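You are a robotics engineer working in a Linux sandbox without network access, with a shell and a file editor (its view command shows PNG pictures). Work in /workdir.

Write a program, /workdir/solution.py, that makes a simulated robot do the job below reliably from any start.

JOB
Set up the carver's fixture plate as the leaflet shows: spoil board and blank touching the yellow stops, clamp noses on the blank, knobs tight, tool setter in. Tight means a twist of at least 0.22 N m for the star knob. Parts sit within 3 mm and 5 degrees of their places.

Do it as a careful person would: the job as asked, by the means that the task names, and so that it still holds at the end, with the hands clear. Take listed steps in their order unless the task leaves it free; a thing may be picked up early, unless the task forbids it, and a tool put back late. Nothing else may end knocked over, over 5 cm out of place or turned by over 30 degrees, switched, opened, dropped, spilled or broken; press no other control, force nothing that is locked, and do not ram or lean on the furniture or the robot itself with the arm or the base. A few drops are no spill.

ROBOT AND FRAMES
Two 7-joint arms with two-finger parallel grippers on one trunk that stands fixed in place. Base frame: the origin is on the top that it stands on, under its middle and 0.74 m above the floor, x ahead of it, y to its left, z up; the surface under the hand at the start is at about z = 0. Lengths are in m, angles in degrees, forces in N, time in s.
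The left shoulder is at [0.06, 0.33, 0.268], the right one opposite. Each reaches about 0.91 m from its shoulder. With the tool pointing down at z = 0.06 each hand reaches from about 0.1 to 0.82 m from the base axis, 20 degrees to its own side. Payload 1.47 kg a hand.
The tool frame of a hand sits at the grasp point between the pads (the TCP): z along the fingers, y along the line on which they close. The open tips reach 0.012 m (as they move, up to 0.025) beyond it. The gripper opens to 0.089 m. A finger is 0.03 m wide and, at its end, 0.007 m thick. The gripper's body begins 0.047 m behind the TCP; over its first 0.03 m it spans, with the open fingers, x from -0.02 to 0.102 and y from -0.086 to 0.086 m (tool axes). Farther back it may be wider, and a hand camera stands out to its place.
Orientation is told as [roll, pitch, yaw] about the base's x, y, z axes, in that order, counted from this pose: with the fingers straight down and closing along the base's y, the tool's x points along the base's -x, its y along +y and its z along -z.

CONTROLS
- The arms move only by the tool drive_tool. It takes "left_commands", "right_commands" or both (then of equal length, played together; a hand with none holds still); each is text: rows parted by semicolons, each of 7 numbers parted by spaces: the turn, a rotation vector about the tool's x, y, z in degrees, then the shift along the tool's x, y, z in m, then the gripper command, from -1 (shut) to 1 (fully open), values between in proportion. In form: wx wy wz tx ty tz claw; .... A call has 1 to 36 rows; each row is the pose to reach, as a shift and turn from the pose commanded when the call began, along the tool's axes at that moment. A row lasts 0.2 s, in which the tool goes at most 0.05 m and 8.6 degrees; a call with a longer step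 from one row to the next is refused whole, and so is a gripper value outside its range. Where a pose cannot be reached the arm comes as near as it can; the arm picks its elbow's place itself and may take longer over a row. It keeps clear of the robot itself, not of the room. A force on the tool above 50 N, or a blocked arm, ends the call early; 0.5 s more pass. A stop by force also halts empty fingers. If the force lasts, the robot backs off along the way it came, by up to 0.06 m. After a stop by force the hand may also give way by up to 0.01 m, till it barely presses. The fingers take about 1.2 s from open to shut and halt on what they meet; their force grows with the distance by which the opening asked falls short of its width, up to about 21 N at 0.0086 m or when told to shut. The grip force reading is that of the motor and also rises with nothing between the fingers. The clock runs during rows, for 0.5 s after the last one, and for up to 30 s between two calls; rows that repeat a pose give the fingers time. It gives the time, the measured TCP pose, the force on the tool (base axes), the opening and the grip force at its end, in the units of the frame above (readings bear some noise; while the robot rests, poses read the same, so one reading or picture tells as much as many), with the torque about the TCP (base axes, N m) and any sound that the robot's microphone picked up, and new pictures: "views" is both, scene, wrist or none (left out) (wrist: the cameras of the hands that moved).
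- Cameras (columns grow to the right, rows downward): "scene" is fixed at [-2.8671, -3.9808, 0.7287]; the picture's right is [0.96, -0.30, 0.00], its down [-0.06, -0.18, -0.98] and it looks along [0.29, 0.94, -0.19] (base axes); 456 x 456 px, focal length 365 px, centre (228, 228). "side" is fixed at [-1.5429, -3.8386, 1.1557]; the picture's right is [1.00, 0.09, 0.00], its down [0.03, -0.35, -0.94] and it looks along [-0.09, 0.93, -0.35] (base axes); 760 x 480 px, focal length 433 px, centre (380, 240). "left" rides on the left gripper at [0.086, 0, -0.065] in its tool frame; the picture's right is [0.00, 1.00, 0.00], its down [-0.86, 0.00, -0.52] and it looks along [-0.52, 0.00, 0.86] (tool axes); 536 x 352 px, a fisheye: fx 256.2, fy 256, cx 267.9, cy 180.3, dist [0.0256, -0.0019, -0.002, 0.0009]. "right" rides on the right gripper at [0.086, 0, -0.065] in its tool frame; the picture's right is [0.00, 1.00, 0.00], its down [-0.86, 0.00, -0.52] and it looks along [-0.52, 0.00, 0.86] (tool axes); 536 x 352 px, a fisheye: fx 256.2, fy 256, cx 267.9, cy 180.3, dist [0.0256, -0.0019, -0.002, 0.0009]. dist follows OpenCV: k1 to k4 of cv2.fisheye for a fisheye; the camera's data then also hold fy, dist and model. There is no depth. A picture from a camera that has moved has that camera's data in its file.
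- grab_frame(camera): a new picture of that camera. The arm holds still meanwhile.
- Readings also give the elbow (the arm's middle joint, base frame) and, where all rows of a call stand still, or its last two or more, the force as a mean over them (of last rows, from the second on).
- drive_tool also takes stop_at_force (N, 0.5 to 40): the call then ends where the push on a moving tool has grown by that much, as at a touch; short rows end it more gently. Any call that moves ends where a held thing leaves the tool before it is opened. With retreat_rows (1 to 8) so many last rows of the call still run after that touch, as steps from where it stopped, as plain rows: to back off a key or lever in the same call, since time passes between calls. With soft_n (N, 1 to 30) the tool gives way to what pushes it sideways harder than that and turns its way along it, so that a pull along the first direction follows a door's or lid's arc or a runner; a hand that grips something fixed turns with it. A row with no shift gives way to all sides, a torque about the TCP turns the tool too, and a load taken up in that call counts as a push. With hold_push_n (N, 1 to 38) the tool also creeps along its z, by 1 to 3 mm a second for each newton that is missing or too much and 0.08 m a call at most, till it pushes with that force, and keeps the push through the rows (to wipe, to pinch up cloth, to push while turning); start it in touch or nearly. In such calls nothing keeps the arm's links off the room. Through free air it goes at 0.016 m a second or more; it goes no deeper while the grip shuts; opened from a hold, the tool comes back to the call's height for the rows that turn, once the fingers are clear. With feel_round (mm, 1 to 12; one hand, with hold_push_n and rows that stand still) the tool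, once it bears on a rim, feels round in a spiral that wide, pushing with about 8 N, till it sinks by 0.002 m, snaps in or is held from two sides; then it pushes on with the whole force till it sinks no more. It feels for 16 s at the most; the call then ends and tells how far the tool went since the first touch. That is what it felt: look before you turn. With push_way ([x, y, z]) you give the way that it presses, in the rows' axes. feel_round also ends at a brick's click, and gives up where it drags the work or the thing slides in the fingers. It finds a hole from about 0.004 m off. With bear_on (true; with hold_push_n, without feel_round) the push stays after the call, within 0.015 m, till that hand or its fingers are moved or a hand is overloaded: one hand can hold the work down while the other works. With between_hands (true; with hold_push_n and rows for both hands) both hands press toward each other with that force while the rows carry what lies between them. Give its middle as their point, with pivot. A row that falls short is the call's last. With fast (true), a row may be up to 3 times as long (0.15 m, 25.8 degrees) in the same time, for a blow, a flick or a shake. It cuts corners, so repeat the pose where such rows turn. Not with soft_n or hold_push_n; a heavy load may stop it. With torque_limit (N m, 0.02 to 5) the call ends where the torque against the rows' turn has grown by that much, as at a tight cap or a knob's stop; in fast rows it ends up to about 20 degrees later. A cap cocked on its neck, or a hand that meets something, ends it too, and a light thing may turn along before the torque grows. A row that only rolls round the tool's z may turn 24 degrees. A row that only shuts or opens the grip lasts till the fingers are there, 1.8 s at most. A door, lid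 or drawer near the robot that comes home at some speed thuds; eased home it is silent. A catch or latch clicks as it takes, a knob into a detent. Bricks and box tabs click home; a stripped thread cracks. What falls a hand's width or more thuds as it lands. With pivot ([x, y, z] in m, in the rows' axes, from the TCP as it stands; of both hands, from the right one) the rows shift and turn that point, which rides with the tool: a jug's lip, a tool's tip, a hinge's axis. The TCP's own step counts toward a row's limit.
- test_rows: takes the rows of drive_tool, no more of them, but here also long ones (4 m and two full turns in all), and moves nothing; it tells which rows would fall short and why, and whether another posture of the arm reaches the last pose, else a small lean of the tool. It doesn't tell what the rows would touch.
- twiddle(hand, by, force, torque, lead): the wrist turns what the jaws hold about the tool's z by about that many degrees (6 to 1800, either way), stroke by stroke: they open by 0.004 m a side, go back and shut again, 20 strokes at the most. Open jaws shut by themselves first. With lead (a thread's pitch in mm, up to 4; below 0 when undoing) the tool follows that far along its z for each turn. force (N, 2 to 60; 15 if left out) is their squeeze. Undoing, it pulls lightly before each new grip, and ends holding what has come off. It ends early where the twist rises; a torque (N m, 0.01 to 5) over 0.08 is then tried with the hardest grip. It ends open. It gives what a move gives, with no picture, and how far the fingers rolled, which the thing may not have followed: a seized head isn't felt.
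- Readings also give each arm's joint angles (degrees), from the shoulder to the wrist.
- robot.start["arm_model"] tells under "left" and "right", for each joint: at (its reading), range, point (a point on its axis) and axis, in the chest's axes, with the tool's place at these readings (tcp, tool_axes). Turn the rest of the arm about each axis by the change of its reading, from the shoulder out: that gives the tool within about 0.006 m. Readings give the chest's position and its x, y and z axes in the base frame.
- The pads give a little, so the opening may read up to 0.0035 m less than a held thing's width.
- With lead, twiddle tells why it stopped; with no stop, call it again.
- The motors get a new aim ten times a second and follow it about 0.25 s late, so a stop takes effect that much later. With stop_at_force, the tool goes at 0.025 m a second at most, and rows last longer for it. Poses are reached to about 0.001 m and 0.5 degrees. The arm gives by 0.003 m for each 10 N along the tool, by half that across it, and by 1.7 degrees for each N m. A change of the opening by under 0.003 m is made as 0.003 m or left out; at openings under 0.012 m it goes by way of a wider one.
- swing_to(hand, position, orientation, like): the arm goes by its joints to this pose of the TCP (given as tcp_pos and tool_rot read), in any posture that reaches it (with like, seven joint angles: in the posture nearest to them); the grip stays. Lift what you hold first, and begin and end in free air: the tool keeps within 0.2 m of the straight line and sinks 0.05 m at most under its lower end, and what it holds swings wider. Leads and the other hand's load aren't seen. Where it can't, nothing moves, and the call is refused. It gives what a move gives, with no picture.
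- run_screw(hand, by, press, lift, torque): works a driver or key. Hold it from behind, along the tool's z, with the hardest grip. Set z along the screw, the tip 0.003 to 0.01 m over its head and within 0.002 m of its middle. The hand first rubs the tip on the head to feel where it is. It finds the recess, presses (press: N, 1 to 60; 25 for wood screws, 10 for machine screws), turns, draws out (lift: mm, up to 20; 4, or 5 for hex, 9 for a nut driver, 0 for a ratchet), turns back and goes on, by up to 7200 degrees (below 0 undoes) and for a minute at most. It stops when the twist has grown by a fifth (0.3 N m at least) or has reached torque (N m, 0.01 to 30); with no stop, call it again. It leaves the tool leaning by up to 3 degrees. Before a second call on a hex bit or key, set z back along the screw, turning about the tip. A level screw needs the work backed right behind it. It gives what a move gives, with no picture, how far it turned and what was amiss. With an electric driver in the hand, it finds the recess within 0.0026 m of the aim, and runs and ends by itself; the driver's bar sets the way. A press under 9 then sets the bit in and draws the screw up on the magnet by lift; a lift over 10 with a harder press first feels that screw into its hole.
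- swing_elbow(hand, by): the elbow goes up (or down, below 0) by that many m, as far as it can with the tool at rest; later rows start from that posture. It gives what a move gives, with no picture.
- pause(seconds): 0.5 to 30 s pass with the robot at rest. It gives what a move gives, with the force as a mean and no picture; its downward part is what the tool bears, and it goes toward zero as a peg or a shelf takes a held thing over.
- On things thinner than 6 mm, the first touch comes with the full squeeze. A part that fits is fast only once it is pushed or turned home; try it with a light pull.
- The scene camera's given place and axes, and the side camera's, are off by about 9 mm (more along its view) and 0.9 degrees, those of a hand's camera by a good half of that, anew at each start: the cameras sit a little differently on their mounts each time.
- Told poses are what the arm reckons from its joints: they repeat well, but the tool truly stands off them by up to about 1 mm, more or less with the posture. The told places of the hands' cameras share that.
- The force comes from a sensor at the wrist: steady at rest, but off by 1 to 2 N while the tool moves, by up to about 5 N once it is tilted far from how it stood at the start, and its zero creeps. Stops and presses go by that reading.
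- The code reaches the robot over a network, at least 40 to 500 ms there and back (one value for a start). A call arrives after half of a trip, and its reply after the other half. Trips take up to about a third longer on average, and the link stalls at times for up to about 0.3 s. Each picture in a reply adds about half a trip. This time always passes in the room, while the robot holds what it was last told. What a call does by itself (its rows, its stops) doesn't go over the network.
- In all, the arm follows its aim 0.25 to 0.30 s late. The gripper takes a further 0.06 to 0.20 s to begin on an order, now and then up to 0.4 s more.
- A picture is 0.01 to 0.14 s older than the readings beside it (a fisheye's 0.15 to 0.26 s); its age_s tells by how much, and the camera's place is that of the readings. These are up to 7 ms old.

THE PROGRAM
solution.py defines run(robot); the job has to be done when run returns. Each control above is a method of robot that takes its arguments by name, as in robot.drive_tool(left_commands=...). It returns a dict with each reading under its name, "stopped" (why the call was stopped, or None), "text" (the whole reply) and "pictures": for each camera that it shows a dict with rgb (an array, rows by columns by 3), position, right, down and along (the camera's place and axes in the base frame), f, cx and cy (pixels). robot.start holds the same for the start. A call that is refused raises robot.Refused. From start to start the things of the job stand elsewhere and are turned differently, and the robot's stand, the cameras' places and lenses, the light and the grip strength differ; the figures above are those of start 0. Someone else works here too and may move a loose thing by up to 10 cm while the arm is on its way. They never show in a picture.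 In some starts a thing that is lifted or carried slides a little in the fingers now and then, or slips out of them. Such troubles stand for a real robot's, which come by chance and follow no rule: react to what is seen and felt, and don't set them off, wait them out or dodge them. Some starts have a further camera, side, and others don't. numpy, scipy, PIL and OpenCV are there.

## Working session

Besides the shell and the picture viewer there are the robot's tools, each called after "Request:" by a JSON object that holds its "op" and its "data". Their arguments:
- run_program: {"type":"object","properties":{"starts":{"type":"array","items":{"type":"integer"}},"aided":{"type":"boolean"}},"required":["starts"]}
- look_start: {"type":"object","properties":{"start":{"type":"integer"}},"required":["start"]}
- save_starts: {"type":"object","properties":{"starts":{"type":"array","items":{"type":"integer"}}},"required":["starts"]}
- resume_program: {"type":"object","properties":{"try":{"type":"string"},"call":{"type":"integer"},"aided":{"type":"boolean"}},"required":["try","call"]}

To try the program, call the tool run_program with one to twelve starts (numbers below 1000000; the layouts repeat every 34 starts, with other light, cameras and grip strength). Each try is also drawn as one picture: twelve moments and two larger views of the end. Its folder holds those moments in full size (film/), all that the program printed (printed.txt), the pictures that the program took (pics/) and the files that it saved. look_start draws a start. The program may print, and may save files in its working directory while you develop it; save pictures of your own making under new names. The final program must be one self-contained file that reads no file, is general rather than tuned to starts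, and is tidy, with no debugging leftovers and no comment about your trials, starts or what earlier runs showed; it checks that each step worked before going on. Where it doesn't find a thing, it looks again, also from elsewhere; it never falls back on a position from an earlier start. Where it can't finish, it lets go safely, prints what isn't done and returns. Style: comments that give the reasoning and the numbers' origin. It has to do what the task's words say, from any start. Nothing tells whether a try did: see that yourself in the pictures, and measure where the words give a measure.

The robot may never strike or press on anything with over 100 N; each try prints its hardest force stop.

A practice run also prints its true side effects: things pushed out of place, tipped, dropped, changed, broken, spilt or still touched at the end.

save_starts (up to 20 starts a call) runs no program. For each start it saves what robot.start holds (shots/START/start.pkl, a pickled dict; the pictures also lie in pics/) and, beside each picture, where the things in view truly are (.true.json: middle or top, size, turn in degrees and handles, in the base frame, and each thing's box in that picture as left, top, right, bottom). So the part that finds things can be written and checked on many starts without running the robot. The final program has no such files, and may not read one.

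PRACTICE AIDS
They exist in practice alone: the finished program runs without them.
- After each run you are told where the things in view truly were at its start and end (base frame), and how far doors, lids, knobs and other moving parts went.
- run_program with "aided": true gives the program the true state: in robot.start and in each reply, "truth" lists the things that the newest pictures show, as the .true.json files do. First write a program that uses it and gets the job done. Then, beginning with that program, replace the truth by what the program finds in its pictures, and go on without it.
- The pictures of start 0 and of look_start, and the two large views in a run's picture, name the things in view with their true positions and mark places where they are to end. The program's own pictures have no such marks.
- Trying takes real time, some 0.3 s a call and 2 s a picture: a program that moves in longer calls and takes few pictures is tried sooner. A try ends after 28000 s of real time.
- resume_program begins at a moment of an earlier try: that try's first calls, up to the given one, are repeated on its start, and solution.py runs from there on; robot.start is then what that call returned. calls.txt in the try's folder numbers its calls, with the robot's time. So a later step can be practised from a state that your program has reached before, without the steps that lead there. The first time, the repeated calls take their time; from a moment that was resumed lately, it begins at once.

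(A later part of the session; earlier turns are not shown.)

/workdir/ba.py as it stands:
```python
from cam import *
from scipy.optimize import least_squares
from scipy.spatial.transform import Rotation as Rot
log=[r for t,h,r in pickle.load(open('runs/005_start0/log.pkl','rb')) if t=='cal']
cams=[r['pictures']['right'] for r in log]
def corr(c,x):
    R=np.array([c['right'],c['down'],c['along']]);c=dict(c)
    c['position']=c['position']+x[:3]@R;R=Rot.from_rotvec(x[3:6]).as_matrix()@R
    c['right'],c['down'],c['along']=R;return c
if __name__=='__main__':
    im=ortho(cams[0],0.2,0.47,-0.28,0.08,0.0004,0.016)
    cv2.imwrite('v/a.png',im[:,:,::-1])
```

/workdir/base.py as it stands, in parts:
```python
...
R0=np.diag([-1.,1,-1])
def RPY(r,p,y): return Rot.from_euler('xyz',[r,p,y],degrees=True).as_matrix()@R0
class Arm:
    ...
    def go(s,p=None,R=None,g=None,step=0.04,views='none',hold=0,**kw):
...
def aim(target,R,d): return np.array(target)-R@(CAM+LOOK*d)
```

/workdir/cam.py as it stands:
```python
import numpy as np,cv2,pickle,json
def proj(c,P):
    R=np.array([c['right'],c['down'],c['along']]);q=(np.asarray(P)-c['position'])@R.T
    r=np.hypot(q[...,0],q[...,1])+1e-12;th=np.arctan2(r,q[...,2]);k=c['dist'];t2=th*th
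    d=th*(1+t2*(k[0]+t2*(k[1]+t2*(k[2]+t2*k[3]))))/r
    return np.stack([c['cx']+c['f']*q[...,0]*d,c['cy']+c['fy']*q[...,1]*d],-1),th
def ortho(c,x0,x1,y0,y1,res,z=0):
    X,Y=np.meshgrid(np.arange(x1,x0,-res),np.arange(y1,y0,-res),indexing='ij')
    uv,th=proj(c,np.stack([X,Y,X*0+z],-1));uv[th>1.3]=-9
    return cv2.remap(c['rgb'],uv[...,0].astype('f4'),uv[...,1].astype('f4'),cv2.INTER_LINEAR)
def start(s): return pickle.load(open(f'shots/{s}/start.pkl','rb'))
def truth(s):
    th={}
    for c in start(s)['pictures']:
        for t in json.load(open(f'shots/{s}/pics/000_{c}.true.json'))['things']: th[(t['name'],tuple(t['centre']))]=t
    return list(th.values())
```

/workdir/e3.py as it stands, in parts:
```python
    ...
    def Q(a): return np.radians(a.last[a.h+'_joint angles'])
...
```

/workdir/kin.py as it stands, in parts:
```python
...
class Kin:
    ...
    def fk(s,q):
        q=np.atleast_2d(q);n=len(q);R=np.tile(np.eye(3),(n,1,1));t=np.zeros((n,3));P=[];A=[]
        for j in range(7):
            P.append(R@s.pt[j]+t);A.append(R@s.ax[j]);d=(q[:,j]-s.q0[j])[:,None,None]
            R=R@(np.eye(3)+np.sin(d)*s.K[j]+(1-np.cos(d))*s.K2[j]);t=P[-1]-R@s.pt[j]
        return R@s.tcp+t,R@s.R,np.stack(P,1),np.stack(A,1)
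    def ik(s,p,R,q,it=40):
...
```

View /workdir/v/a.png

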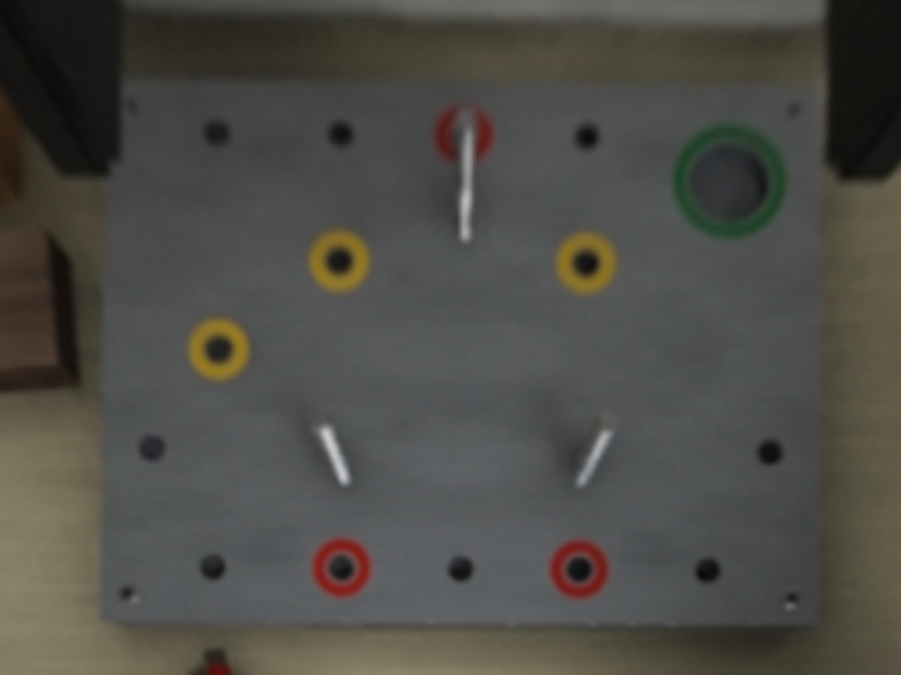

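```bash
cd /workdir; cat > ba2.py <<'E'
from ba import *
from scipy.ndimage import map_coordinates as mc
px=[(218,349,'y'),(339,261,'y'),(586,263,'y'),(342,568,'r'),(579,569,'r'),(463,134,'r'),(728,182,'g'),
 (217,133,'h'),(341,134,'h'),(586,135,'h'),(151,447,'h'),(769,452,'h'),(212,566,'h'),(460,568,'h'),(707,570,'h')]
P=np.array([[0.47-v*.0004,0.08-u*.0004] for u,v,_ in px]);kind=[k for *_,k in px]
RAD={'y':.012,'r':.0115,'g':.0225,'h':.005}
def score(rgb,k):
    r,g,b=[rgb[...,i].astype(float) for i in range(3)]
    return {'y':(r+g)/2-b,'r':r-(g+b)/2,'g':g-(r+b)/2,'h':-(r+g+b)/3}[k]
def ring(c,p,z,k):
    S=score(c['rgb'],k);R=RAD[k]
    for it in range(4):
        a=np.arange(48)*2*np.pi/48;D=np.stack([np.cos(a),np.sin(a)],1)
        rr=R+np.linspace(-.003,.004,29)
        X=p+D[:,None]*rr[None,:,None];uv,th=proj(c,np.concatenate([X,np.full(X.shape[:2]+(1,),z)],-1))
        if uv.min()<2 or uv[...,0].max()>533 or uv[...,1].max()>349 or th.max()>1.0:return
        s=mc(S,[uv[...,1],uv[...,0]],order=1)
        hi=s[:,:8].max(1);lo=s[:,-4:].mean(1);ok=hi-lo>max(8,.6*np.median(hi-lo))
        if ok.sum()<40:return
        e=[]
        for i in np.where(ok)[0]:
            m=(hi[i]+lo[i])/2;j=np.where(s[i]>m)[0].max()
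            if j==28: continue
            e.append(p+D[i]*(rr[j]+(s[i,j]-m)/(s[i,j]-s[i,j+1])*.00025))
        e=np.array(e);f=least_squares(lambda x:np.linalg.norm(e-x[:2],axis=1)-x[2],[*p,R],loss='soft_l1',f_scale=.0002,x_scale=.001)
        p=f.x[:2];R=f.x[2]
    if f.fun.std()>.0005:return
    return proj(c,[*p,z])[0],R
x=np.zeros(6);z=0.016
for it in range(5):
    obs=[]
    for i,c in enumerate(cams):
        if it==0 and i not in(0,1,9,10):continue
        for j in range(len(P)):
            o=ring(corr(c,x),P[j],z,kind[j])
            if o: obs.append((i,j,*o))
    def res(v):
        cc=[corr(c,v[:6]) for c in cams];Q=v[7:].reshape(-1,2)
        return np.r_[np.concatenate([proj(cc[i],[*Q[j],v[6]])[0]-uv for i,j,uv,_ in obs]),v[:3]/.02,v[3:6]/.03,(v[6]-.016)/.02,(Q-P).ravel()]
    f=least_squares(res,np.r_[x,z,P.ravel()],loss='soft_l1',f_scale=.3,x_scale=.001);x=f.x[:6];z=f.x[6];P=f.x[7:].reshape(-1,2)
    print(len(obs),f.fun.std(),x.round(4),z)
for j in range(len(P)):print(kind[j],(P[j]*1000).round(2),np.round(np.mean([o[3] for o in obs if o[1]==j])*1000,2))
r=f.fun[:2*len(obs)].reshape(-1,2)
for i in range(len(cams)):
    m=np.array([o[0]==i for o in obs]);print(i,m.sum(),r[m].mean(0).round(2),r[m].std(0).round(2))
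pickle.dump((x,z,P),open('ba.pkl','wb'))
E
python3 ba2.py
```

```text
43 0.3710763095403794 [ 0.0023  0.0013 -0.0007  0.0038 -0.0025  0.0059] 0.01608881307839699
212 0.3176871804882075 [ 0.003   0.0022 -0.0024  0.0058 -0.0017  0.0066] 0.017617503955612252
213 0.31731721607717306 [ 0.003   0.0022 -0.0024  0.0058 -0.0017  0.0066] 0.017611191945908017
213 0.31731913814130114 [ 0.003   0.0022 -0.0024  0.0058 -0.0017  0.0066] 0.017611143294551667
213 0.31731916171355146 [ 0.003   0.0022 -0.0024  0.0058 -0.0017  0.0066] 0.0176111423951543
y [333.26  -2.83] 11.9
y [369.58 -51.12] 11.9
y [ 369.66 -150.87] 11.91
r [245.4  -53.08] 11.83
r [ 245.53 -148.86] 11.84
r [ 421.23 -100.97] 11.89
g [ 403.31 -208.87] 23.23
h [421.03  -1.21] 4.91
h [421.11 -51.08] 4.8
h [ 421.14 -150.89] 4.73
h [293.23  23.75] 4.87
h [ 293.38 -225.65] 4.7
h [245.29  -1.25] 4.74
h [ 245.43 -100.99] 4.79
h [ 245.51 -200.74] 4.74
0 14 [0.18 0.07] [0.08 0.08]
1 14 [-0.04  0.06] [0.07 0.11]
2 15 [ 0.16 -0.18] [0.08 0.13]
3 14 [-0.01 -0.05] [0.09 0.13]
4 13 [-0.35  0.72] [0.18 0.18]
5 15 [-0.05  0.16] [0.14 0.13]
6 13 [ 0.26 -0.01] [0.13 0.12]
7 13 [ 0.15 -0.05] [0.25 0.18]
8 8 [-0.07 -0.07] [0.16 0.11]
9 14 [-0.23 -0.09] [0.26 0.18]
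10 14 [-0.9   0.05] [0.61 0.72]
11 13 [ 0.05 -0.22] [0.1  0.15]
12 13 [-0.16 -0.15] [0.05 0.05]
13 13 [0.12 0.21] [0.13 0.09]
14 15 [0.02 0.01] [0.12 0.12]
15 12 [ 0.18 -0.08] [0.11 0.21]
```

```bash
cd /workdir; cat > col.py <<'E'
from cam import *
S={}
for s in range(34):
    d=start(s);T=truth(s)
    for h in('left','right'):
        c=d['pictures'][h];im=cv2.GaussianBlur(c['rgb'].astype('f4'),(0,0),1.0)+1
        hs=cv2.cvtColor(im/256,cv2.COLOR_RGB2HSV)
        m=(hs[...,0]>25)&(hs[...,0]<75)&(hs[...,1]>.17)&(hs[...,1]<.5)&(hs[...,2]>.25)
        tab=np.median(im[m],0);S.setdefault('table',[]).append(tab)
        for t in json.load(open(f'shots/{s}/pics/000_{h}.true.json'))['things']:
            if 'box' not in t or t['name']=='leaflet':continue
            l,u,r,b=t['box']
            if l<30 or u<2 or r>505 or b>215:continue
            cx,cy=(l+r)//2,(u+b)//2;k=t['name']
            if 'clamp' in k or 'setter' in k:
                w=im[u:b,l:r].reshape(-1,3);sc=np.log(w[:,2]/w[:,0]) if 'clamp' in k else np.log(w[:,1]/w[:,0]);v=w[sc>np.percentile(sc,88)].mean(0)
            else: v=np.median(im[cy-1:cy+2,cx-1:cx+2].reshape(-1,3),0)
            S.setdefault(k,[]).append(np.r_[np.log(v[0]/v[1]),np.log(v[1]/v[2]),np.log(v[0]/v[1]*tab[1]/tab[0]),np.log(v[1]/v[2]*tab[2]/tab[1]),v[1]/tab[1],v[0]/tab[0]])
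np.set_printoptions(precision=2,suppress=True,linewidth=150)
t=np.array(S.pop('table'));print('table',np.percentile(t,[0,50,100],axis=0),np.percentile(np.log(t[:,0]/t[:,1]),[0,5,50,95,100]),np.percentile(np.log(t[:,1]/t[:,2]),[0,5,50,95,100]))
for k,v in S.items(): print(k,len(v));print(np.percentile(np.array(v),[0,5,50,95,100],axis=0).T[2:])
E
python3 col.py; python3 - <<'E'
import cv2,numpy as np
P='/workdir/runs/004_start0/pics/'
cr=[('031_left',200,160),('024_left',210,130),('027_left',215,130),('018_right',190,120),('014_right',205,125),('016_right',195,115),('012_right',200,120),('013_right',205,125)]
ims=[cv2.resize(cv2.imread(P+n+'.png')[y-10:y+120,x:x+130][::-1,::-1],None,fx=3,fy=3,interpolation=cv2.INTER_CUBIC) for n,x,y in cr]
im=np.vstack([np.hstack(ims[:4]),np.hstack(ims[4:])])
cv2.imwrite('/workdir/v/a.png',(255*(im/255)**.7).astype('u1'))
E
```

```text
table [[107.27 100.81  78.1 ]
 [135.64 126.42  98.68]
 [174.31 164.   137.05]] [0.   0.04 0.07 0.18 0.25] [0.15 0.17 0.22 0.29 0.32]
yellow stop 119
[[-0.06 -0.    0.16  0.2   0.23]
 [ 0.98  1.07  1.45  1.7   2.03]
 [ 0.55  0.69  1.    1.27  1.36]
 [ 0.65  0.84  1.16  1.42  1.56]]
red heel post 118
[[ 0.78  1.12  1.31  1.49  1.6 ]
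 [-0.29 -0.21 -0.07  0.16  0.28]
 [ 0.1   0.14  0.23  0.32  0.68]
 [ 0.41  0.6   0.86  1.02  1.47]]
blue strap clamp 57
[[-0.81 -0.68 -0.59 -0.52 -0.51]
 [-0.99 -0.92 -0.81 -0.76 -0.7 ]
 [ 0.35  0.38  0.48  0.61  0.71]
 [ 0.17  0.21  0.26  0.35  0.4 ]]
thick carving blank 43
[[-0.07 -0.02  0.14  0.18  0.21]
 [-0.22 -0.2  -0.03  0.02  0.04]
 [ 0.36  0.47  0.63  0.73  0.75]
 [ 0.43  0.56  0.7   0.83  0.87]]
star knob 71
[[-0.27 -0.26 -0.09 -0.05 -0.02]
 [-0.46 -0.39 -0.25 -0.21 -0.1 ]
 [ 0.21  0.23  0.28  0.38  0.45]
 [ 0.2   0.22  0.25  0.35  0.39]]
drilled post block 25
[[0.01 0.06 0.23 0.27 0.28]
 [0.02 0.04 0.21 0.23 0.24]
 [0.75 0.78 0.96 1.04 1.04]
 [0.96 1.01 1.18 1.28 1.3 ]]
green tool setter 20
[[-0.94 -0.93 -0.85 -0.73 -0.69]
 [ 0.27  0.28  0.36  0.46  0.54]
 [ 0.3   0.33  0.48  0.56  0.57]
 [ 0.13  0.14  0.22  0.25  0.26]]
spoil board 11
[[ 0.01  0.07  0.18  0.2   0.2 ]
 [-0.09 -0.02  0.09  0.13  0.16]
 [ 0.5   0.56  0.82  1.01  1.05]
 [ 0.61  0.68  0.99  1.11  1.11]]
```

View /workdir/v/a.png

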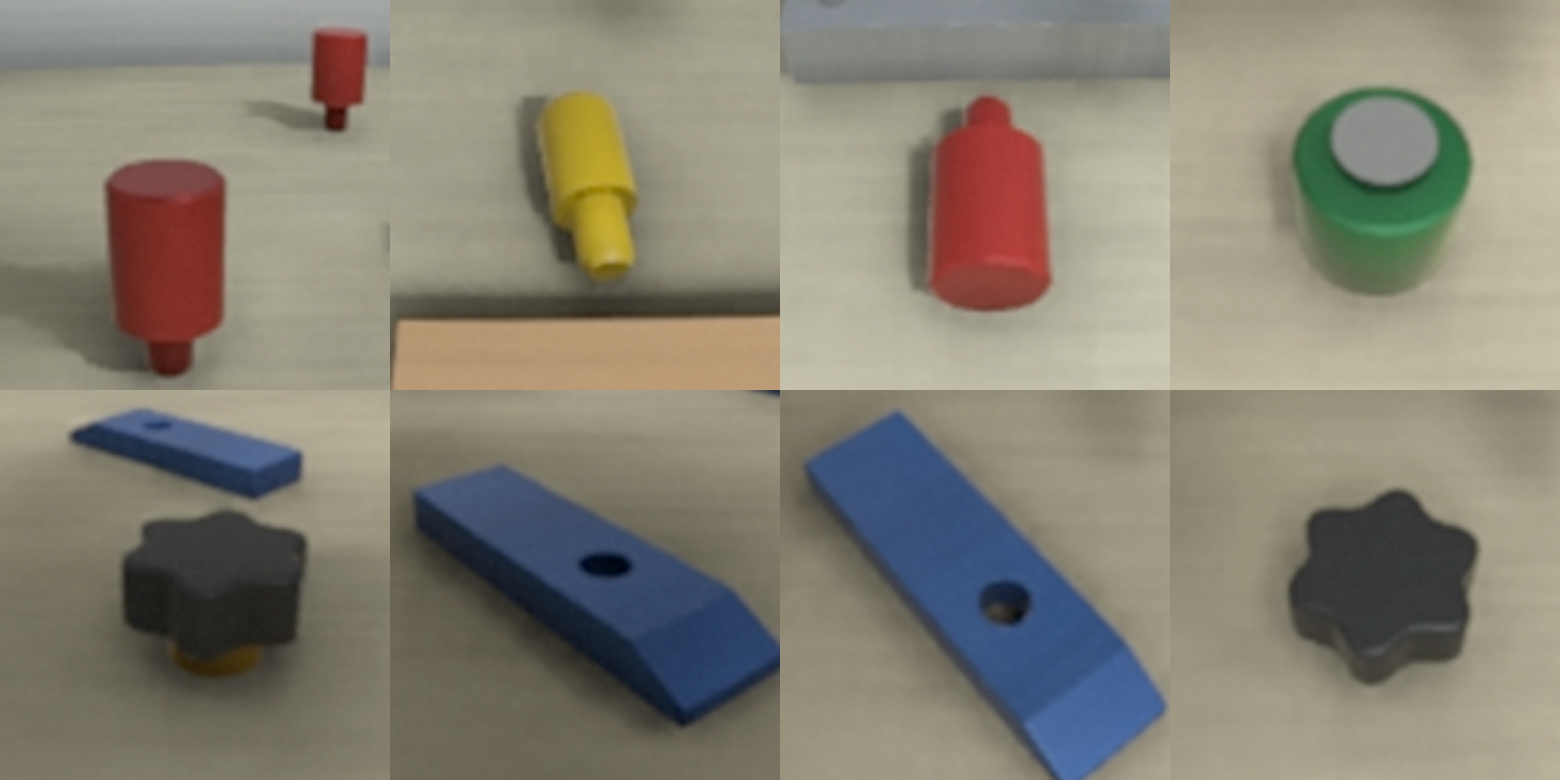

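```bash
cd /workdir; cat > e4.py <<'E'
def rpy(R): return list(Rot.from_matrix(R@R0).as_euler('xyz',degrees=True))
def run(robot):
    L,Rr=Arm(robot,'left'),Arm(robot,'right')
    log=[];KK={h:Kin(robot.start,h) for h in('left','right')}
    def sw(a,p,R,tag=None,off=0):
        K=KK[a.h];p=np.array(p)
        h=np.arctan2(p[1]-K.pt[0][1],p[0]-0.06);sg=K.ax[0][2]
        S=np.array([[sg*h+off,0.2,-off,2.2,j5,0.8,j7] for j7 in(-2,-.7,.7,2) for j5 in(-1,0,1)])
        q,e=K.ik(p,R,S);q[:,6]=(q[:,6]+np.pi)%(2*np.pi)-np.pi
        q=q[np.argmin(e*1000+np.abs(q[:,2]+off)+np.abs(q[:,4])*.3+10*((q<K.lim[:,0])|(q>K.lim[:,1])).any(1))]
        try:
            a.last=robot.swing_to(hand=a.h,position=list(p),orientation=rpy(R),like=list(np.degrees(q)))
        except robot.Refused as e: print('refused',tag,e);return
        a.p,a.R=np.array(p),R
        if a.last['stopped']:print(tag,a.last['stopped'])
        if tag: log.append((tag,a.h,a.go(hold=1,views='wrist')))
    c=np.array([0.33,-0.1,0.018])
    sw(Rr,[0.3,-0.5,0.25],RPY(0,0,-90))
    for yaw,d,dy,pit in((0,0.25,0,0),(90,0.22,0,0),(180,0.24,0,0),(270,0.24,0,0),(90,0.25,0.0,-25),(45,0.2,0.0,25)):
        R=RPY(0,pit,yaw);sw(L,aim(c+[0,dy,0],R,d),R,'cal')
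    sw(L,[0.42,0.2,0.25],RPY(0,0,90))
    # the left arm seen by the right camera
    for p,R in(([0.45,-0.3,0.35],RPY(0,-55,90)),([0.25,-0.3,0.4],RPY(0,-55,90)),([0.55,-0.15,0.5],RPY(0,-40,130)),([0.35,-0.25,0.25],RPY(0,-35,150)),([0.3,-0.1,0.25],RPY(0,0,180))):
        sw(Rr,p,R,'arm')
    sw(Rr,[0.3,-0.25,0.25],RPY(0,0,90))
    sw(L,[0.36,0.1,0.2],RPY(0,0,90))
    for yaw,g in((90,1),(180,1),(90,-0.3),(180,-0.3),(270,0.3)):
        sw(L,[0.36,0.1,0.2],RPY(0,0,yaw));L.go(g=g,hold=6)
        sw(Rr,[0.36,-0.07,0.24],RPY(0,-59,90),'grip')
    sw(Rr,[0.3,-0.25,0.25],RPY(0,0,90))
    L.go(g=1,hold=6);sw(L,[0.45,0.3,0.35],RPY(0,0,90))
    for tag,t,yaws in(('stud',[0.283,-0.053,0.06],(0,-90,-180)),('stud',[0.383,-0.10,0.06],(0,-90,90)),('red',[0.186,-0.003,0.011],(0,-60,-120,-200)),('clamp',[0.34,-0.363,0.005],(-45,-135,-225,-315)),('knob',[0.363,-0.462,0.012],(-60,-180,-300)),('setter',[0.168,-0.48,0.016],())):
        for y in yaws:
            R=RPY(0,-15 if tag in('knob','stud') else 0,y);sw(Rr,aim(t,R,0.175),R,tag)
    sw(Rr,[0.3,-0.45,0.12],RPY(0,0,-180),'setter');sw(Rr,[0.26,-0.5,0.10],RPY(0,-10,-200),'setter')
    sw(Rr,[0.3,-0.45,0.25],RPY(0,0,-90))
    for tag,t,yaws in(('yellow',[0.533,0.228,0.008],(30,90,150)),('yellow2',[0.325,0.307,0.018],(90,150)),('red2',[0.445,0.329,0.021],(40,90,150))):
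        for y in yaws:
            R=RPY(0,0,y);sw(L,aim(t,R,0.16),R,tag,0.2)
    pickle.dump(log,open('log.pkl','wb'))
E
cat base.py kin.py e4.py > solution.py
```

```text
(no output)
```

Request:
{"op": "run_program", "data": {"starts": [0]}}

```text
start 0: the program ran to its end; ended at 218 s after 103 calls; force stops 0; side effects: none; picture: runs/006_start0/film.png
truly, at the start (base frame, m): yellow stop middle [0.533, 0.228, 0.008], turned -79.0 degrees; red heel post middle [0.614, 0.264, 0.021], turned 148.0 degrees; blue strap clamp middle [0.474, -0.451, 0.005], turned -41.0 degrees; yellow stop middle [0.325, 0.307, 0.018], turned 171.0 degrees; red heel post middle [0.186, -0.003, 0.011], turned 91.0 degrees; blue strap clamp middle [0.34, -0.363, 0.005], turned 128.0 degrees; yellow stop middle [0.629, 0.112, 0.018], turned 94.0 degrees; red heel post middle [0.445, 0.329, 0.021], turned 36.0 degrees; blue strap clamp middle [0.16, -0.243, 0.005], turned 8.0 degrees; spoil board middle [0.095, 0.149, 0.005], turned 168.0 degrees; thick carving blank middle [0.346, 0.154, 0.009], turned -84.0 degrees; green tool setter middle [0.168, -0.48, 0.016], turned 41.0 degrees; star knob middle [0.363, -0.462, 0.012], turned 110.0 degrees; star knob middle [0.417, -0.549, 0.012], turned 112.0 degrees; star knob middle [0.175, -0.375, 0.012], turned -22.0 degrees; leaflet middle [0.581, -0.148, 0.133], turned -91.0 degrees
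truly, at the end (base frame, m): yellow stop middle [0.533, 0.228, 0.008], turned -79.0 degrees; red heel post middle [0.614, 0.264, 0.021], turned 148.0 degrees; blue strap clamp middle [0.474, -0.451, 0.005], turned -41.0 degrees; yellow stop middle [0.325, 0.307, 0.018], turned 171.0 degrees; red heel post middle [0.186, -0.003, 0.011], turned 91.0 degrees; blue strap clamp middle [0.34, -0.363, 0.005], turned 128.0 degrees; red heel post middle [0.445, 0.329, 0.021], turned 36.0 degrees; blue strap clamp middle [0.16, -0.243, 0.005], turned 8.0 degrees; spoil board middle [0.095, 0.149, 0.005], turned 168.0 degrees; thick carving blank middle [0.346, 0.154, 0.009], turned -84.0 degrees; green tool setter middle [0.168, -0.48, 0.016], turned 41.0 degrees; star knob middle [0.363, -0.462, 0.012], turned 110.0 degrees; star knob middle [0.417, -0.549, 0.012], turned 112.0 degrees; star knob middle [0.175, -0.375, 0.012], turned -22.0 degrees; drilled post block middle [0.453, 0.173, 0.01], turned -90.0 degrees; leaflet middle [0.581, -0.148, 0.133], turned -91.0 degrees
refused arm it found no way there; nothing moved
```

```bash
cd /workdir; cat > m6.py <<'E'
from ba import *
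from base import *
from kin import Kin
import io,contextlib
src=open('ba2.py').read().split('x=np.zeros(6)')[0];exec(src)
xr,z,P=pickle.load(open('ba.pkl','rb'))
LOG=pickle.load(open('runs/006_start0/log.pkl','rb'))
import os
if not os.path.exists('xl.pkl'):
  cl=[r['pictures']['left'] for t,h,r in LOG if t=='cal']
  xl=np.zeros(6)
  for it in range(4):
    obs=[(i,j,*o) for i,c in enumerate(cl) for j in range(7) for o in [ring(corr(c,xl),P[j],z,kind[j])] if o]
    f=least_squares(lambda v:np.r_[np.concatenate([proj(corr(cl[i],v),[*P[j],z])[0]-uv for i,j,uv,_ in obs]),v[:3]/.02,v[3:]/.03],xl,x_scale=.001,loss='soft_l1');xl=f.x;print(len(obs),f.fun.std(),xl.round(4))
  pickle.dump(xl,open('xl.pkl','wb'))
X={'left':pickle.load(open('xl.pkl','rb')),'right':xr}
def cams_of(tag): return [(corr(r['pictures'][h],X[h]),r) for t,h,r in LOG if t==tag]
def pose(r,h): return np.array(r[h+'_tcp_pos']),RPY(*r[h+'_tool_rot'])
if __name__=='__main__':
  K=Kin(start(0),'left');ims=[]
  for c,r in cams_of('arm'):
    im=cv2.resize(c['rgb'],None,fx=1.5,fy=1.5);tp,tR,Pj,A=[a[0] for a in K.fk(np.radians(r['left_joint angles']))]
    def line(a,b,col):
        uv=proj(c,np.linspace(a,b,20))[0]*1.5;cv2.polylines(im,[uv.astype('i4')],False,col,1)
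    ch=[Pj[0]-[0,0,.268],*Pj,tp]
    for a,b in zip(ch,ch[1:]):line(a,b,(255,0,0))
    for j in(1,3,5):line(Pj[j],Pj[j]+.1*A[j],(0,255,0));line(Pj[j],Pj[j]-.1*A[j],(0,0,255))
    ims.append(im[::-1,::-1])
  cv2.imwrite('v/a.png',np.vstack([np.hstack(ims[:2]),np.hstack(ims[2:4])])[:,:,::-1])
  ims=[]
  for c,r in cams_of('grip'):
    p,R=pose(r,'left');d=p-c['position'];u=R[:,0] if abs(R[0,0])>.7 else R[:,1]
    a,b=np.meshgrid(np.arange(-.12,.12,.0005),np.arange(-.2,.04,.0005));uv=proj(c,p+a[...,None]*u+b[...,None]*R[:,2])[0].astype('f4')
    im=cv2.remap(c['rgb'],uv[...,0],uv[...,1],cv2.INTER_CUBIC);im=(255*(im/255)**.6).astype('u1')
    for k in range(0,480,40):
        for m in range(0,480,40): cv2.circle(im,(k,m),1,(255,0,0),-1)
    cv2.circle(im,(240,400),4,(0,255,0),1);ims.append(im)
  cv2.imwrite('v/b.png',np.vstack([np.hstack(ims[:3]),np.hstack(ims[3:]+[ims[0]*0])])[:,:,::-1])
E
python3 m6.py
```

```text
4 0.456039090998098 [-0.0058 -0.0014  0.0043 -0.005  -0.0152 -0.0115]
29 0.8716830247341006 [-0.0039 -0.0016  0.0051 -0.0068 -0.0022 -0.0114]
36 0.937663833988985 [-0.0032 -0.002   0.0058 -0.0056  0.0015 -0.0096]
38 0.9452721300799043 [-0.0031 -0.0024  0.0059 -0.0044  0.002  -0.0082]
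```

View /workdir/v/a.png

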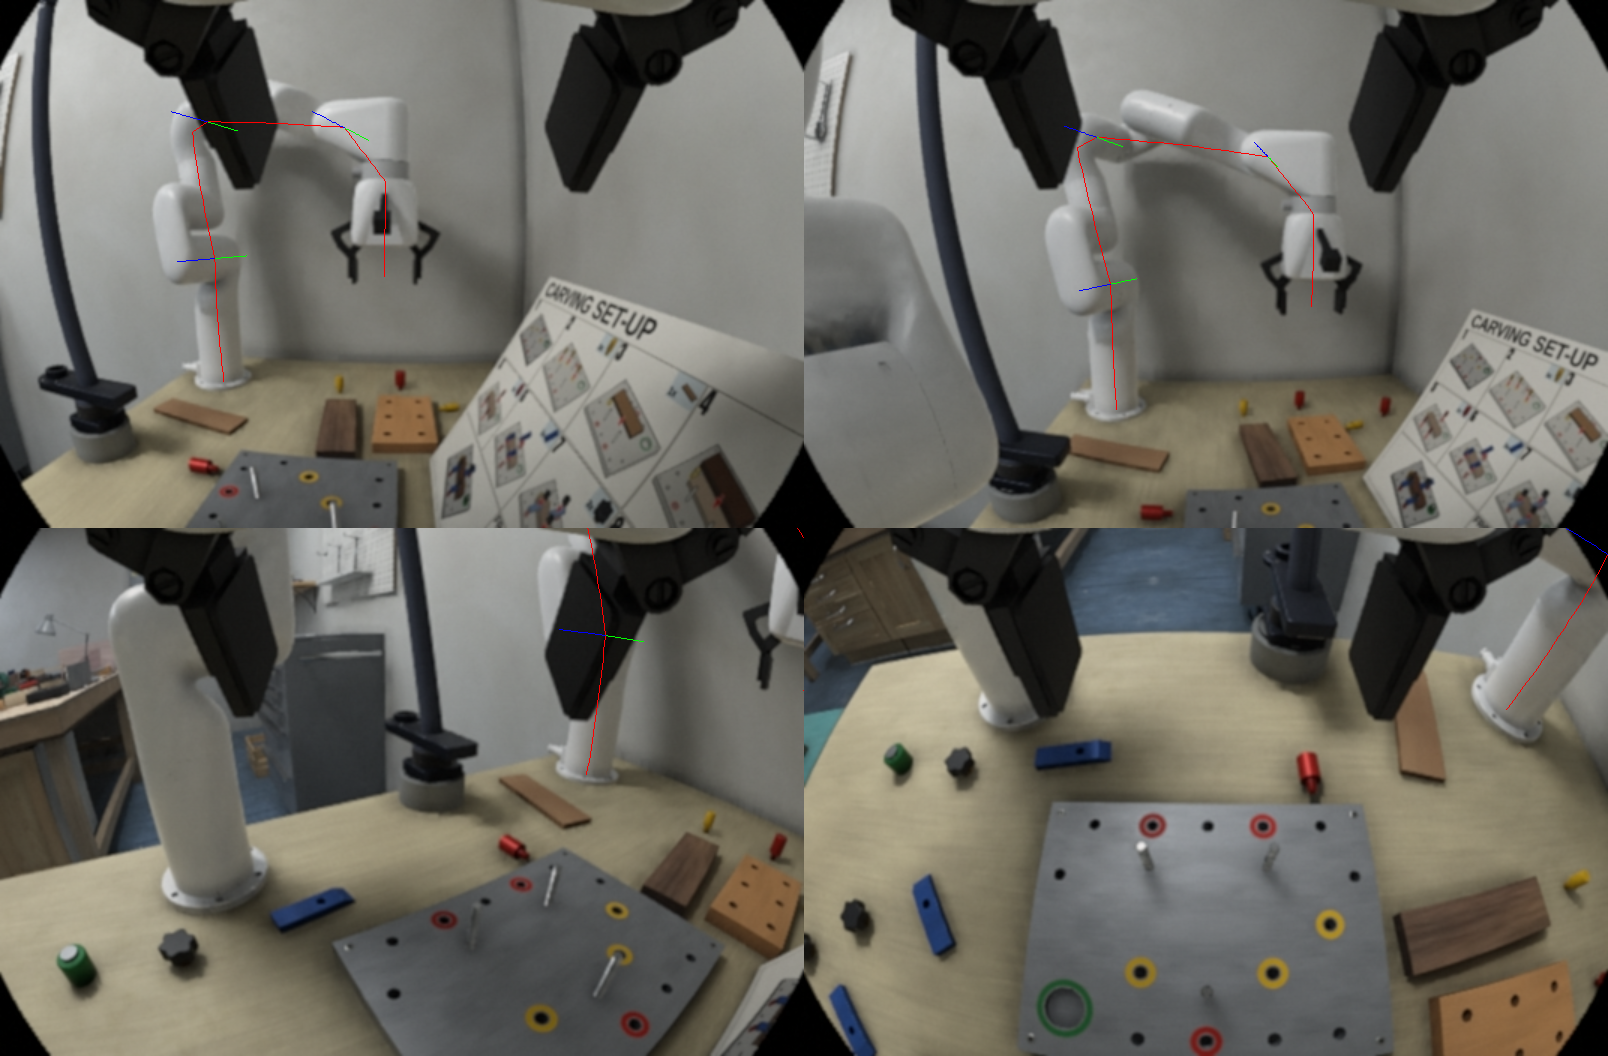

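View /workdir/v/b.png

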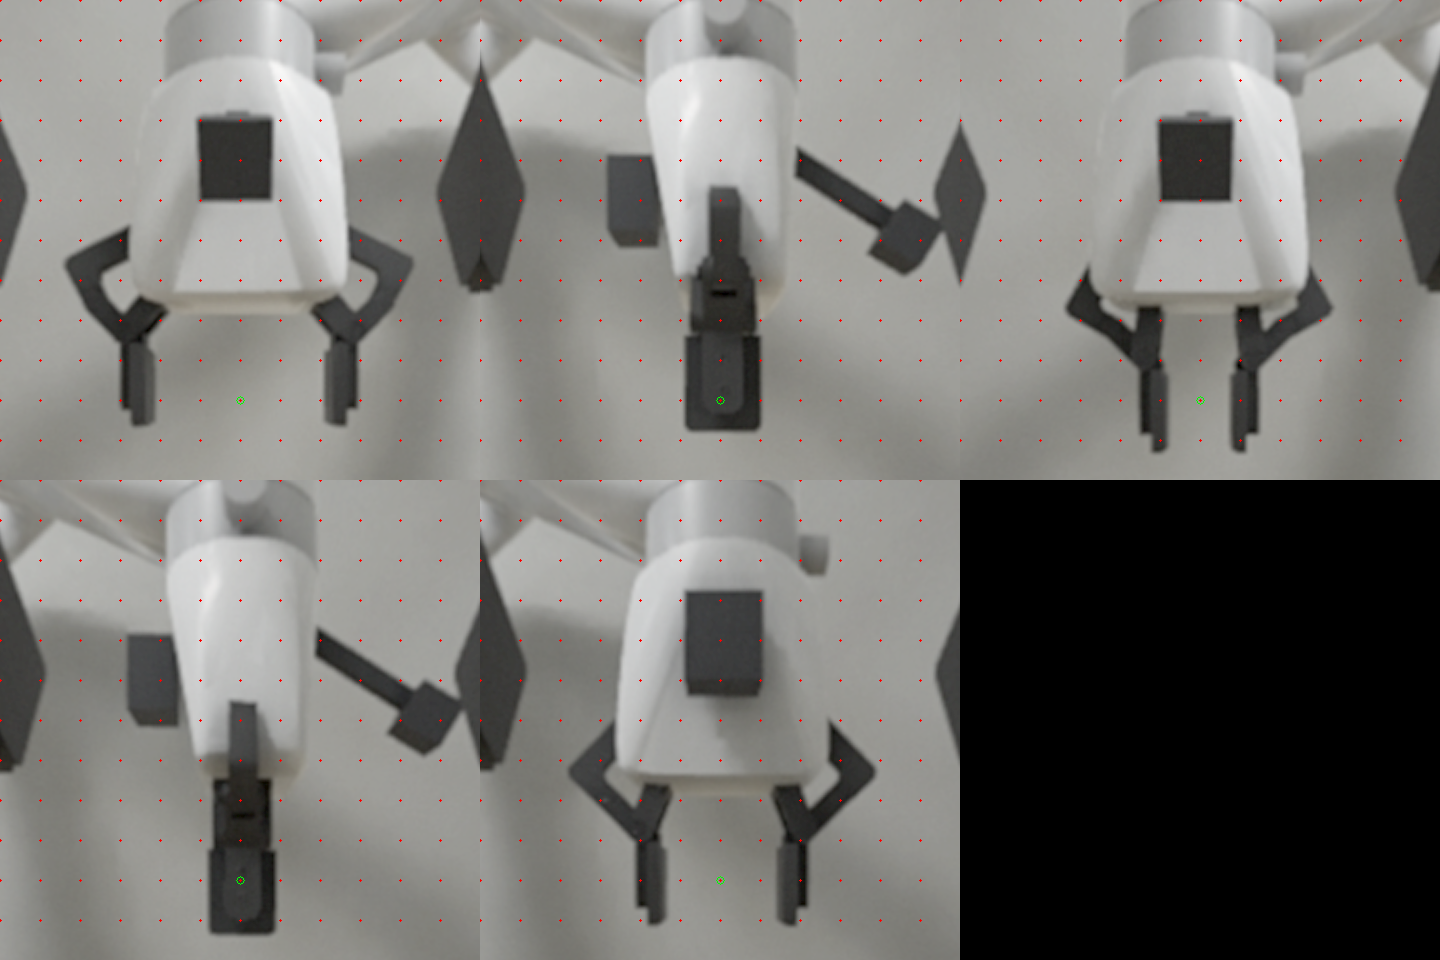

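```bash
cd /workdir
cat > dims.py <<'E'
from m6 import *
np.set_printoptions(precision=4,suppress=True,linewidth=160)
A=np.arange(48)*2*np.pi/48
def lathe(*rz): return np.vstack([np.c_[r*np.cos(A),r*np.sin(A),A*0+z] for r,z in rz])
def pin(d): R,H,r,h,c,c2=d;return [lathe((r-c,0),(r,c2),(r,h)),lathe((R,h),(R,H))]
def clamp(d):
    n,b,w,t,bl,nt=d;return [np.array([(x,y,z) for y in(-w,w) for x,z in((n,0),(n,nt),(n-bl,t),(-b,t),(-b,0))])]
def knob(d):
    Rl,rl,z0,H,rc=d;return [lathe((rl,z0),(rl,H))+[Rl*np.cos(a),Rl*np.sin(a),0] for a in np.arange(6)*np.pi/3]+[lathe((rc,z0),(rc,H))]
def setter(d): return [lathe((d[0],0),(d[0],d[1]))]
def cls(c,k):
    im=c['rgb'].astype('f4')+2;im=cv2.GaussianBlur(im,(0,0),.7);a=np.log(im[...,0]/im[...,1])-.05;b=np.log(im[...,1]/im[...,2])-.22
    return {'red':a>.55,'yellow':b>.6,'clamp':(b<-.5)&(a<-.3),'setter':a<-.3,'knob':(im[...,1]<45)&(b<-.1)&(a>-.3)}[k].astype('f4')
def samples(c,pieces,R,p):
    Rc=np.array([c['right'],c['down'],c['along']]);H=[];o=0;out=[]
    for V in pieces:
        q=(V@R.T+p-c['position'])@Rc.T;u=(q[:,:2]/q[:,2:]*256).astype('f4');h=cv2.convexHull(u,returnPoints=False)[:,0];H.append((u,h,o));o+=len(V)
    for k,(u,h,o) in enumerate(H):
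        j=np.roll(h,-1);l=np.linalg.norm(u[j]-u[h],axis=1);cum=np.r_[0,np.cumsum(l)]
        for s in np.arange(.5,cum[-1],1.5):
            e=np.searchsorted(cum,s)-1;t=(s-cum[e])/l[e];x=u[h[e]]*(1-t)+u[j[e]]*t
            if all(m==k or cv2.pointPolygonTest(H[m][0][H[m][1]],(float(x[0]),float(x[1])),True)<-.7 for m in range(len(H))): out.append((h[e]+o,j[e]+o,t))
    return np.array(out)
def fit(name,k,shape,d,R,p,sel=None,sig=.002):
    cs=[c for c,r in cams_of(name)];cs=cs if sel is None else [cs[i] for i in sel];d0=d=np.array(d);p=np.array(p);sh=np.zeros((len(cs),3))
    for W in(10,6,4,3,3,3):
        obs=[]
        for i,c in enumerate(cs):
            S=samples(c,shape(d),R,p+sh[i]);I,J,t=S[:,0].astype(int),S[:,1].astype(int),S[:,2:];V=np.vstack(shape(d))@R.T+p+sh[i]
            uv=proj(c,V[I]*(1-t)+V[J]*t)[0];tg=proj(c,V[J])[0]-proj(c,V[I])[0];n=np.c_[tg[:,1],-tg[:,0]];n/=np.linalg.norm(n,axis=1)[:,None]
            ts=np.arange(-W-3,W+3.1,.5);X_=uv[:,None]+n[:,None]*ts[:,None];m=mc(cls(c,k),[X_[...,1],X_[...,0]],order=1)
            st=np.array([m[:,a-4:a].mean(1)-m[:,a+1:a+5].mean(1)-.01*abs(ts[a]) for a in range(6,len(ts)-6)]).T;e=ts[6:-6][st.argmax(1)];ok=st.max(1)>.6
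            for _ in range(2):
                X_=uv[:,None]+n[:,None]*(e[:,None]+np.linspace(-2.5,2.5,11))[...,None];C=np.stack([mc(c['rgb'][...,q].astype('f4'),[X_[...,1],X_[...,0]],order=1) for q in range(3)],-1)
                dd=C[:,0]-C[:,-1];al=((C-C[:,-1:])*dd[:,None]).sum(-1)/((dd*dd).sum(-1)[:,None]+1);e=e+np.clip(np.trapezoid(np.clip(al,0,1),dx=.5)-2.5,-1.5,1.5)
            obs.append((c,I[ok],J[ok],t[ok],(uv+n*e[:,None])[ok],n[ok]))
        def res(v):
            V=np.vstack(shape(v[6:6+len(d)]))@(Rot.from_rotvec(v[3:6]).as_matrix()@R).T+v[:3];s=v[6+len(d):].reshape(-1,3)
            return np.r_[np.concatenate([((proj(c,V[I]*(1-t)+V[J]*t+s[i])[0]-uv)*n).sum(1) for i,(c,I,J,t,uv,n) in enumerate(obs)]),(v[6:6+len(d)]-d0)/sig,v[3:6]*3,s.ravel()/.0002]
        f=least_squares(res,np.r_[p,0,0,0,d,sh.ravel()],x_scale=.001,loss='soft_l1',f_scale=.3);v=f.x;p=v[:3];R=Rot.from_rotvec(v[3:6]).as_matrix()@R;d=v[6:6+len(d)];sh=v[6+len(d):].reshape(-1,3)
    print(name,'dims',(d*1000).round(2),'p',p,'z',R[:,2],'x',R[:,0],'med',np.median(abs(f.fun)).round(2),len(f.fun))
Rz=lambda a:Rot.from_euler('z',a,degrees=True).as_matrix();Ry=lambda a:Rot.from_euler('y',a,degrees=True).as_matrix()
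if __name__=='__main__':
  fit('red','red',pin,[.011,.041,.0045,.013,.001,.002],Rz(181)@Ry(90),[.2065,-.003,.011])
  fit('red2','red',pin,[.011,.041,.0045,.013,.001,.002],np.eye(3),[.445,.329,0])
  fit('yellow','yellow',pin,[.008,.036,.0045,.013,.001,.002],Rz(11)@Ry(90),[.515,.2245,.008])
  fit('yellow2','yellow',pin,[.008,.036,.0045,.013,.001,.002],np.eye(3),[.325,.307,0])
  fit('clamp','clamp',clamp,[.041,.041,.012,.01,.014,.003],Rz(218),[.34,-.363,0])
  fit('knob','knob',knob,[.0125,.005,.011,.023,.014],Rz(110),[.363,-.462,0])
  fit('setter','setter',setter,[.016,.027],np.eye(3),[.168,-.48,0])
  ims=[]
  for tag,z,ctr in(('clamp',.01,(.34,-.363)),):
    for c,r in cams_of(tag): ims.append(ortho(c,ctr[0]-.04,ctr[0]+.04,ctr[1]-.04,ctr[1]+.04,.0002,z))
  r1=np.hstack([i[:400,:400] for i in ims]);ims=[]
  for (c,r),s in list(zip(cams_of('stud'),[(.2833,-.053)]*3+[(.3833,-.101)]*3))[1:5]+[(cams_of('knob')[i],(.363,-.462)) for i in(0,1)]:
    d=np.array(s)-c['position'][:2];d/=np.linalg.norm(d);u=np.array([d[1],-d[0],0]);a,b=np.meshgrid(np.arange(-.0266,.0266,.0002),np.arange(.09,-.01,-.0002))
    uv=proj(c,np.r_[s,0]+a[...,None]*u+b[...,None]*[0,0,1])[0].astype('f4');im=cv2.remap(c['rgb'],uv[...,0],uv[...,1],cv2.INTER_CUBIC)[:500,:266].copy()
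    for k in range(0,500,50): cv2.line(im,(100,k),(108,k),(255,0,0));cv2.line(im,(158,k),(166,k),(255,0,0))
    cv2.line(im,(133,0),(133,30),(255,0,0));ims.append(im)
  r2=np.hstack(ims);cv2.imwrite('v/a.png',(255*(np.vstack([r1[:,:r2.shape[1]],r2])[:,:,::-1]/255)**.7).astype('u1'))
E
python3 dims.py
```

```text
red dims [11.12 39.68  4.96 12.63  1.35  2.31] p [ 0.2062 -0.0014  0.0103] z [-0.9998 -0.0183 -0.0025] x [ 0.0005  0.109  -0.994 ] med 0.17 455
red2 dims [10.41 41.02  4.5  12.98  1.    2.  ] p [0.4452 0.3287 0.0009] z [0.0047 0.001  1.    ] x [ 0.9896  0.1438 -0.0048] med 0.16 321
yellow dims [ 7.59 35.08  4.58 13.19  1.63  2.05] p [0.5147 0.2233 0.0105] z [ 0.9771  0.2054 -0.056 ] x [-0.1096  0.2594 -0.9595] med 0.22 328
yellow2 dims [ 7.61 35.17  3.86 13.85  0.66  2.11] p [ 0.3247  0.3071 -0.0001] z [-0.0024  0.0029  1.    ] x [0.9995 0.0307 0.0023] med 0.12 173
clamp dims [40.12 40.12 11.78  7.43 11.45  1.27] p [ 0.3403 -0.362   0.0026] z [ 0.0073 -0.0149  0.9999] x [-0.7885 -0.615  -0.0035] med 0.18 777
knob dims [12.51  4.96 17.12 16.88 14.07] p [ 0.3632 -0.4611  0.005 ] z [-0.0191 -0.0079  0.9998] x [-0.3397  0.9405  0.001 ] med 0.25 200
setter dims [15.15 26.59] p [ 0.1667 -0.4789  0.0005] z [ 0.1432 -0.0254  0.9894] x [ 0.9754 -0.1655 -0.1455] med 0.16 145
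```

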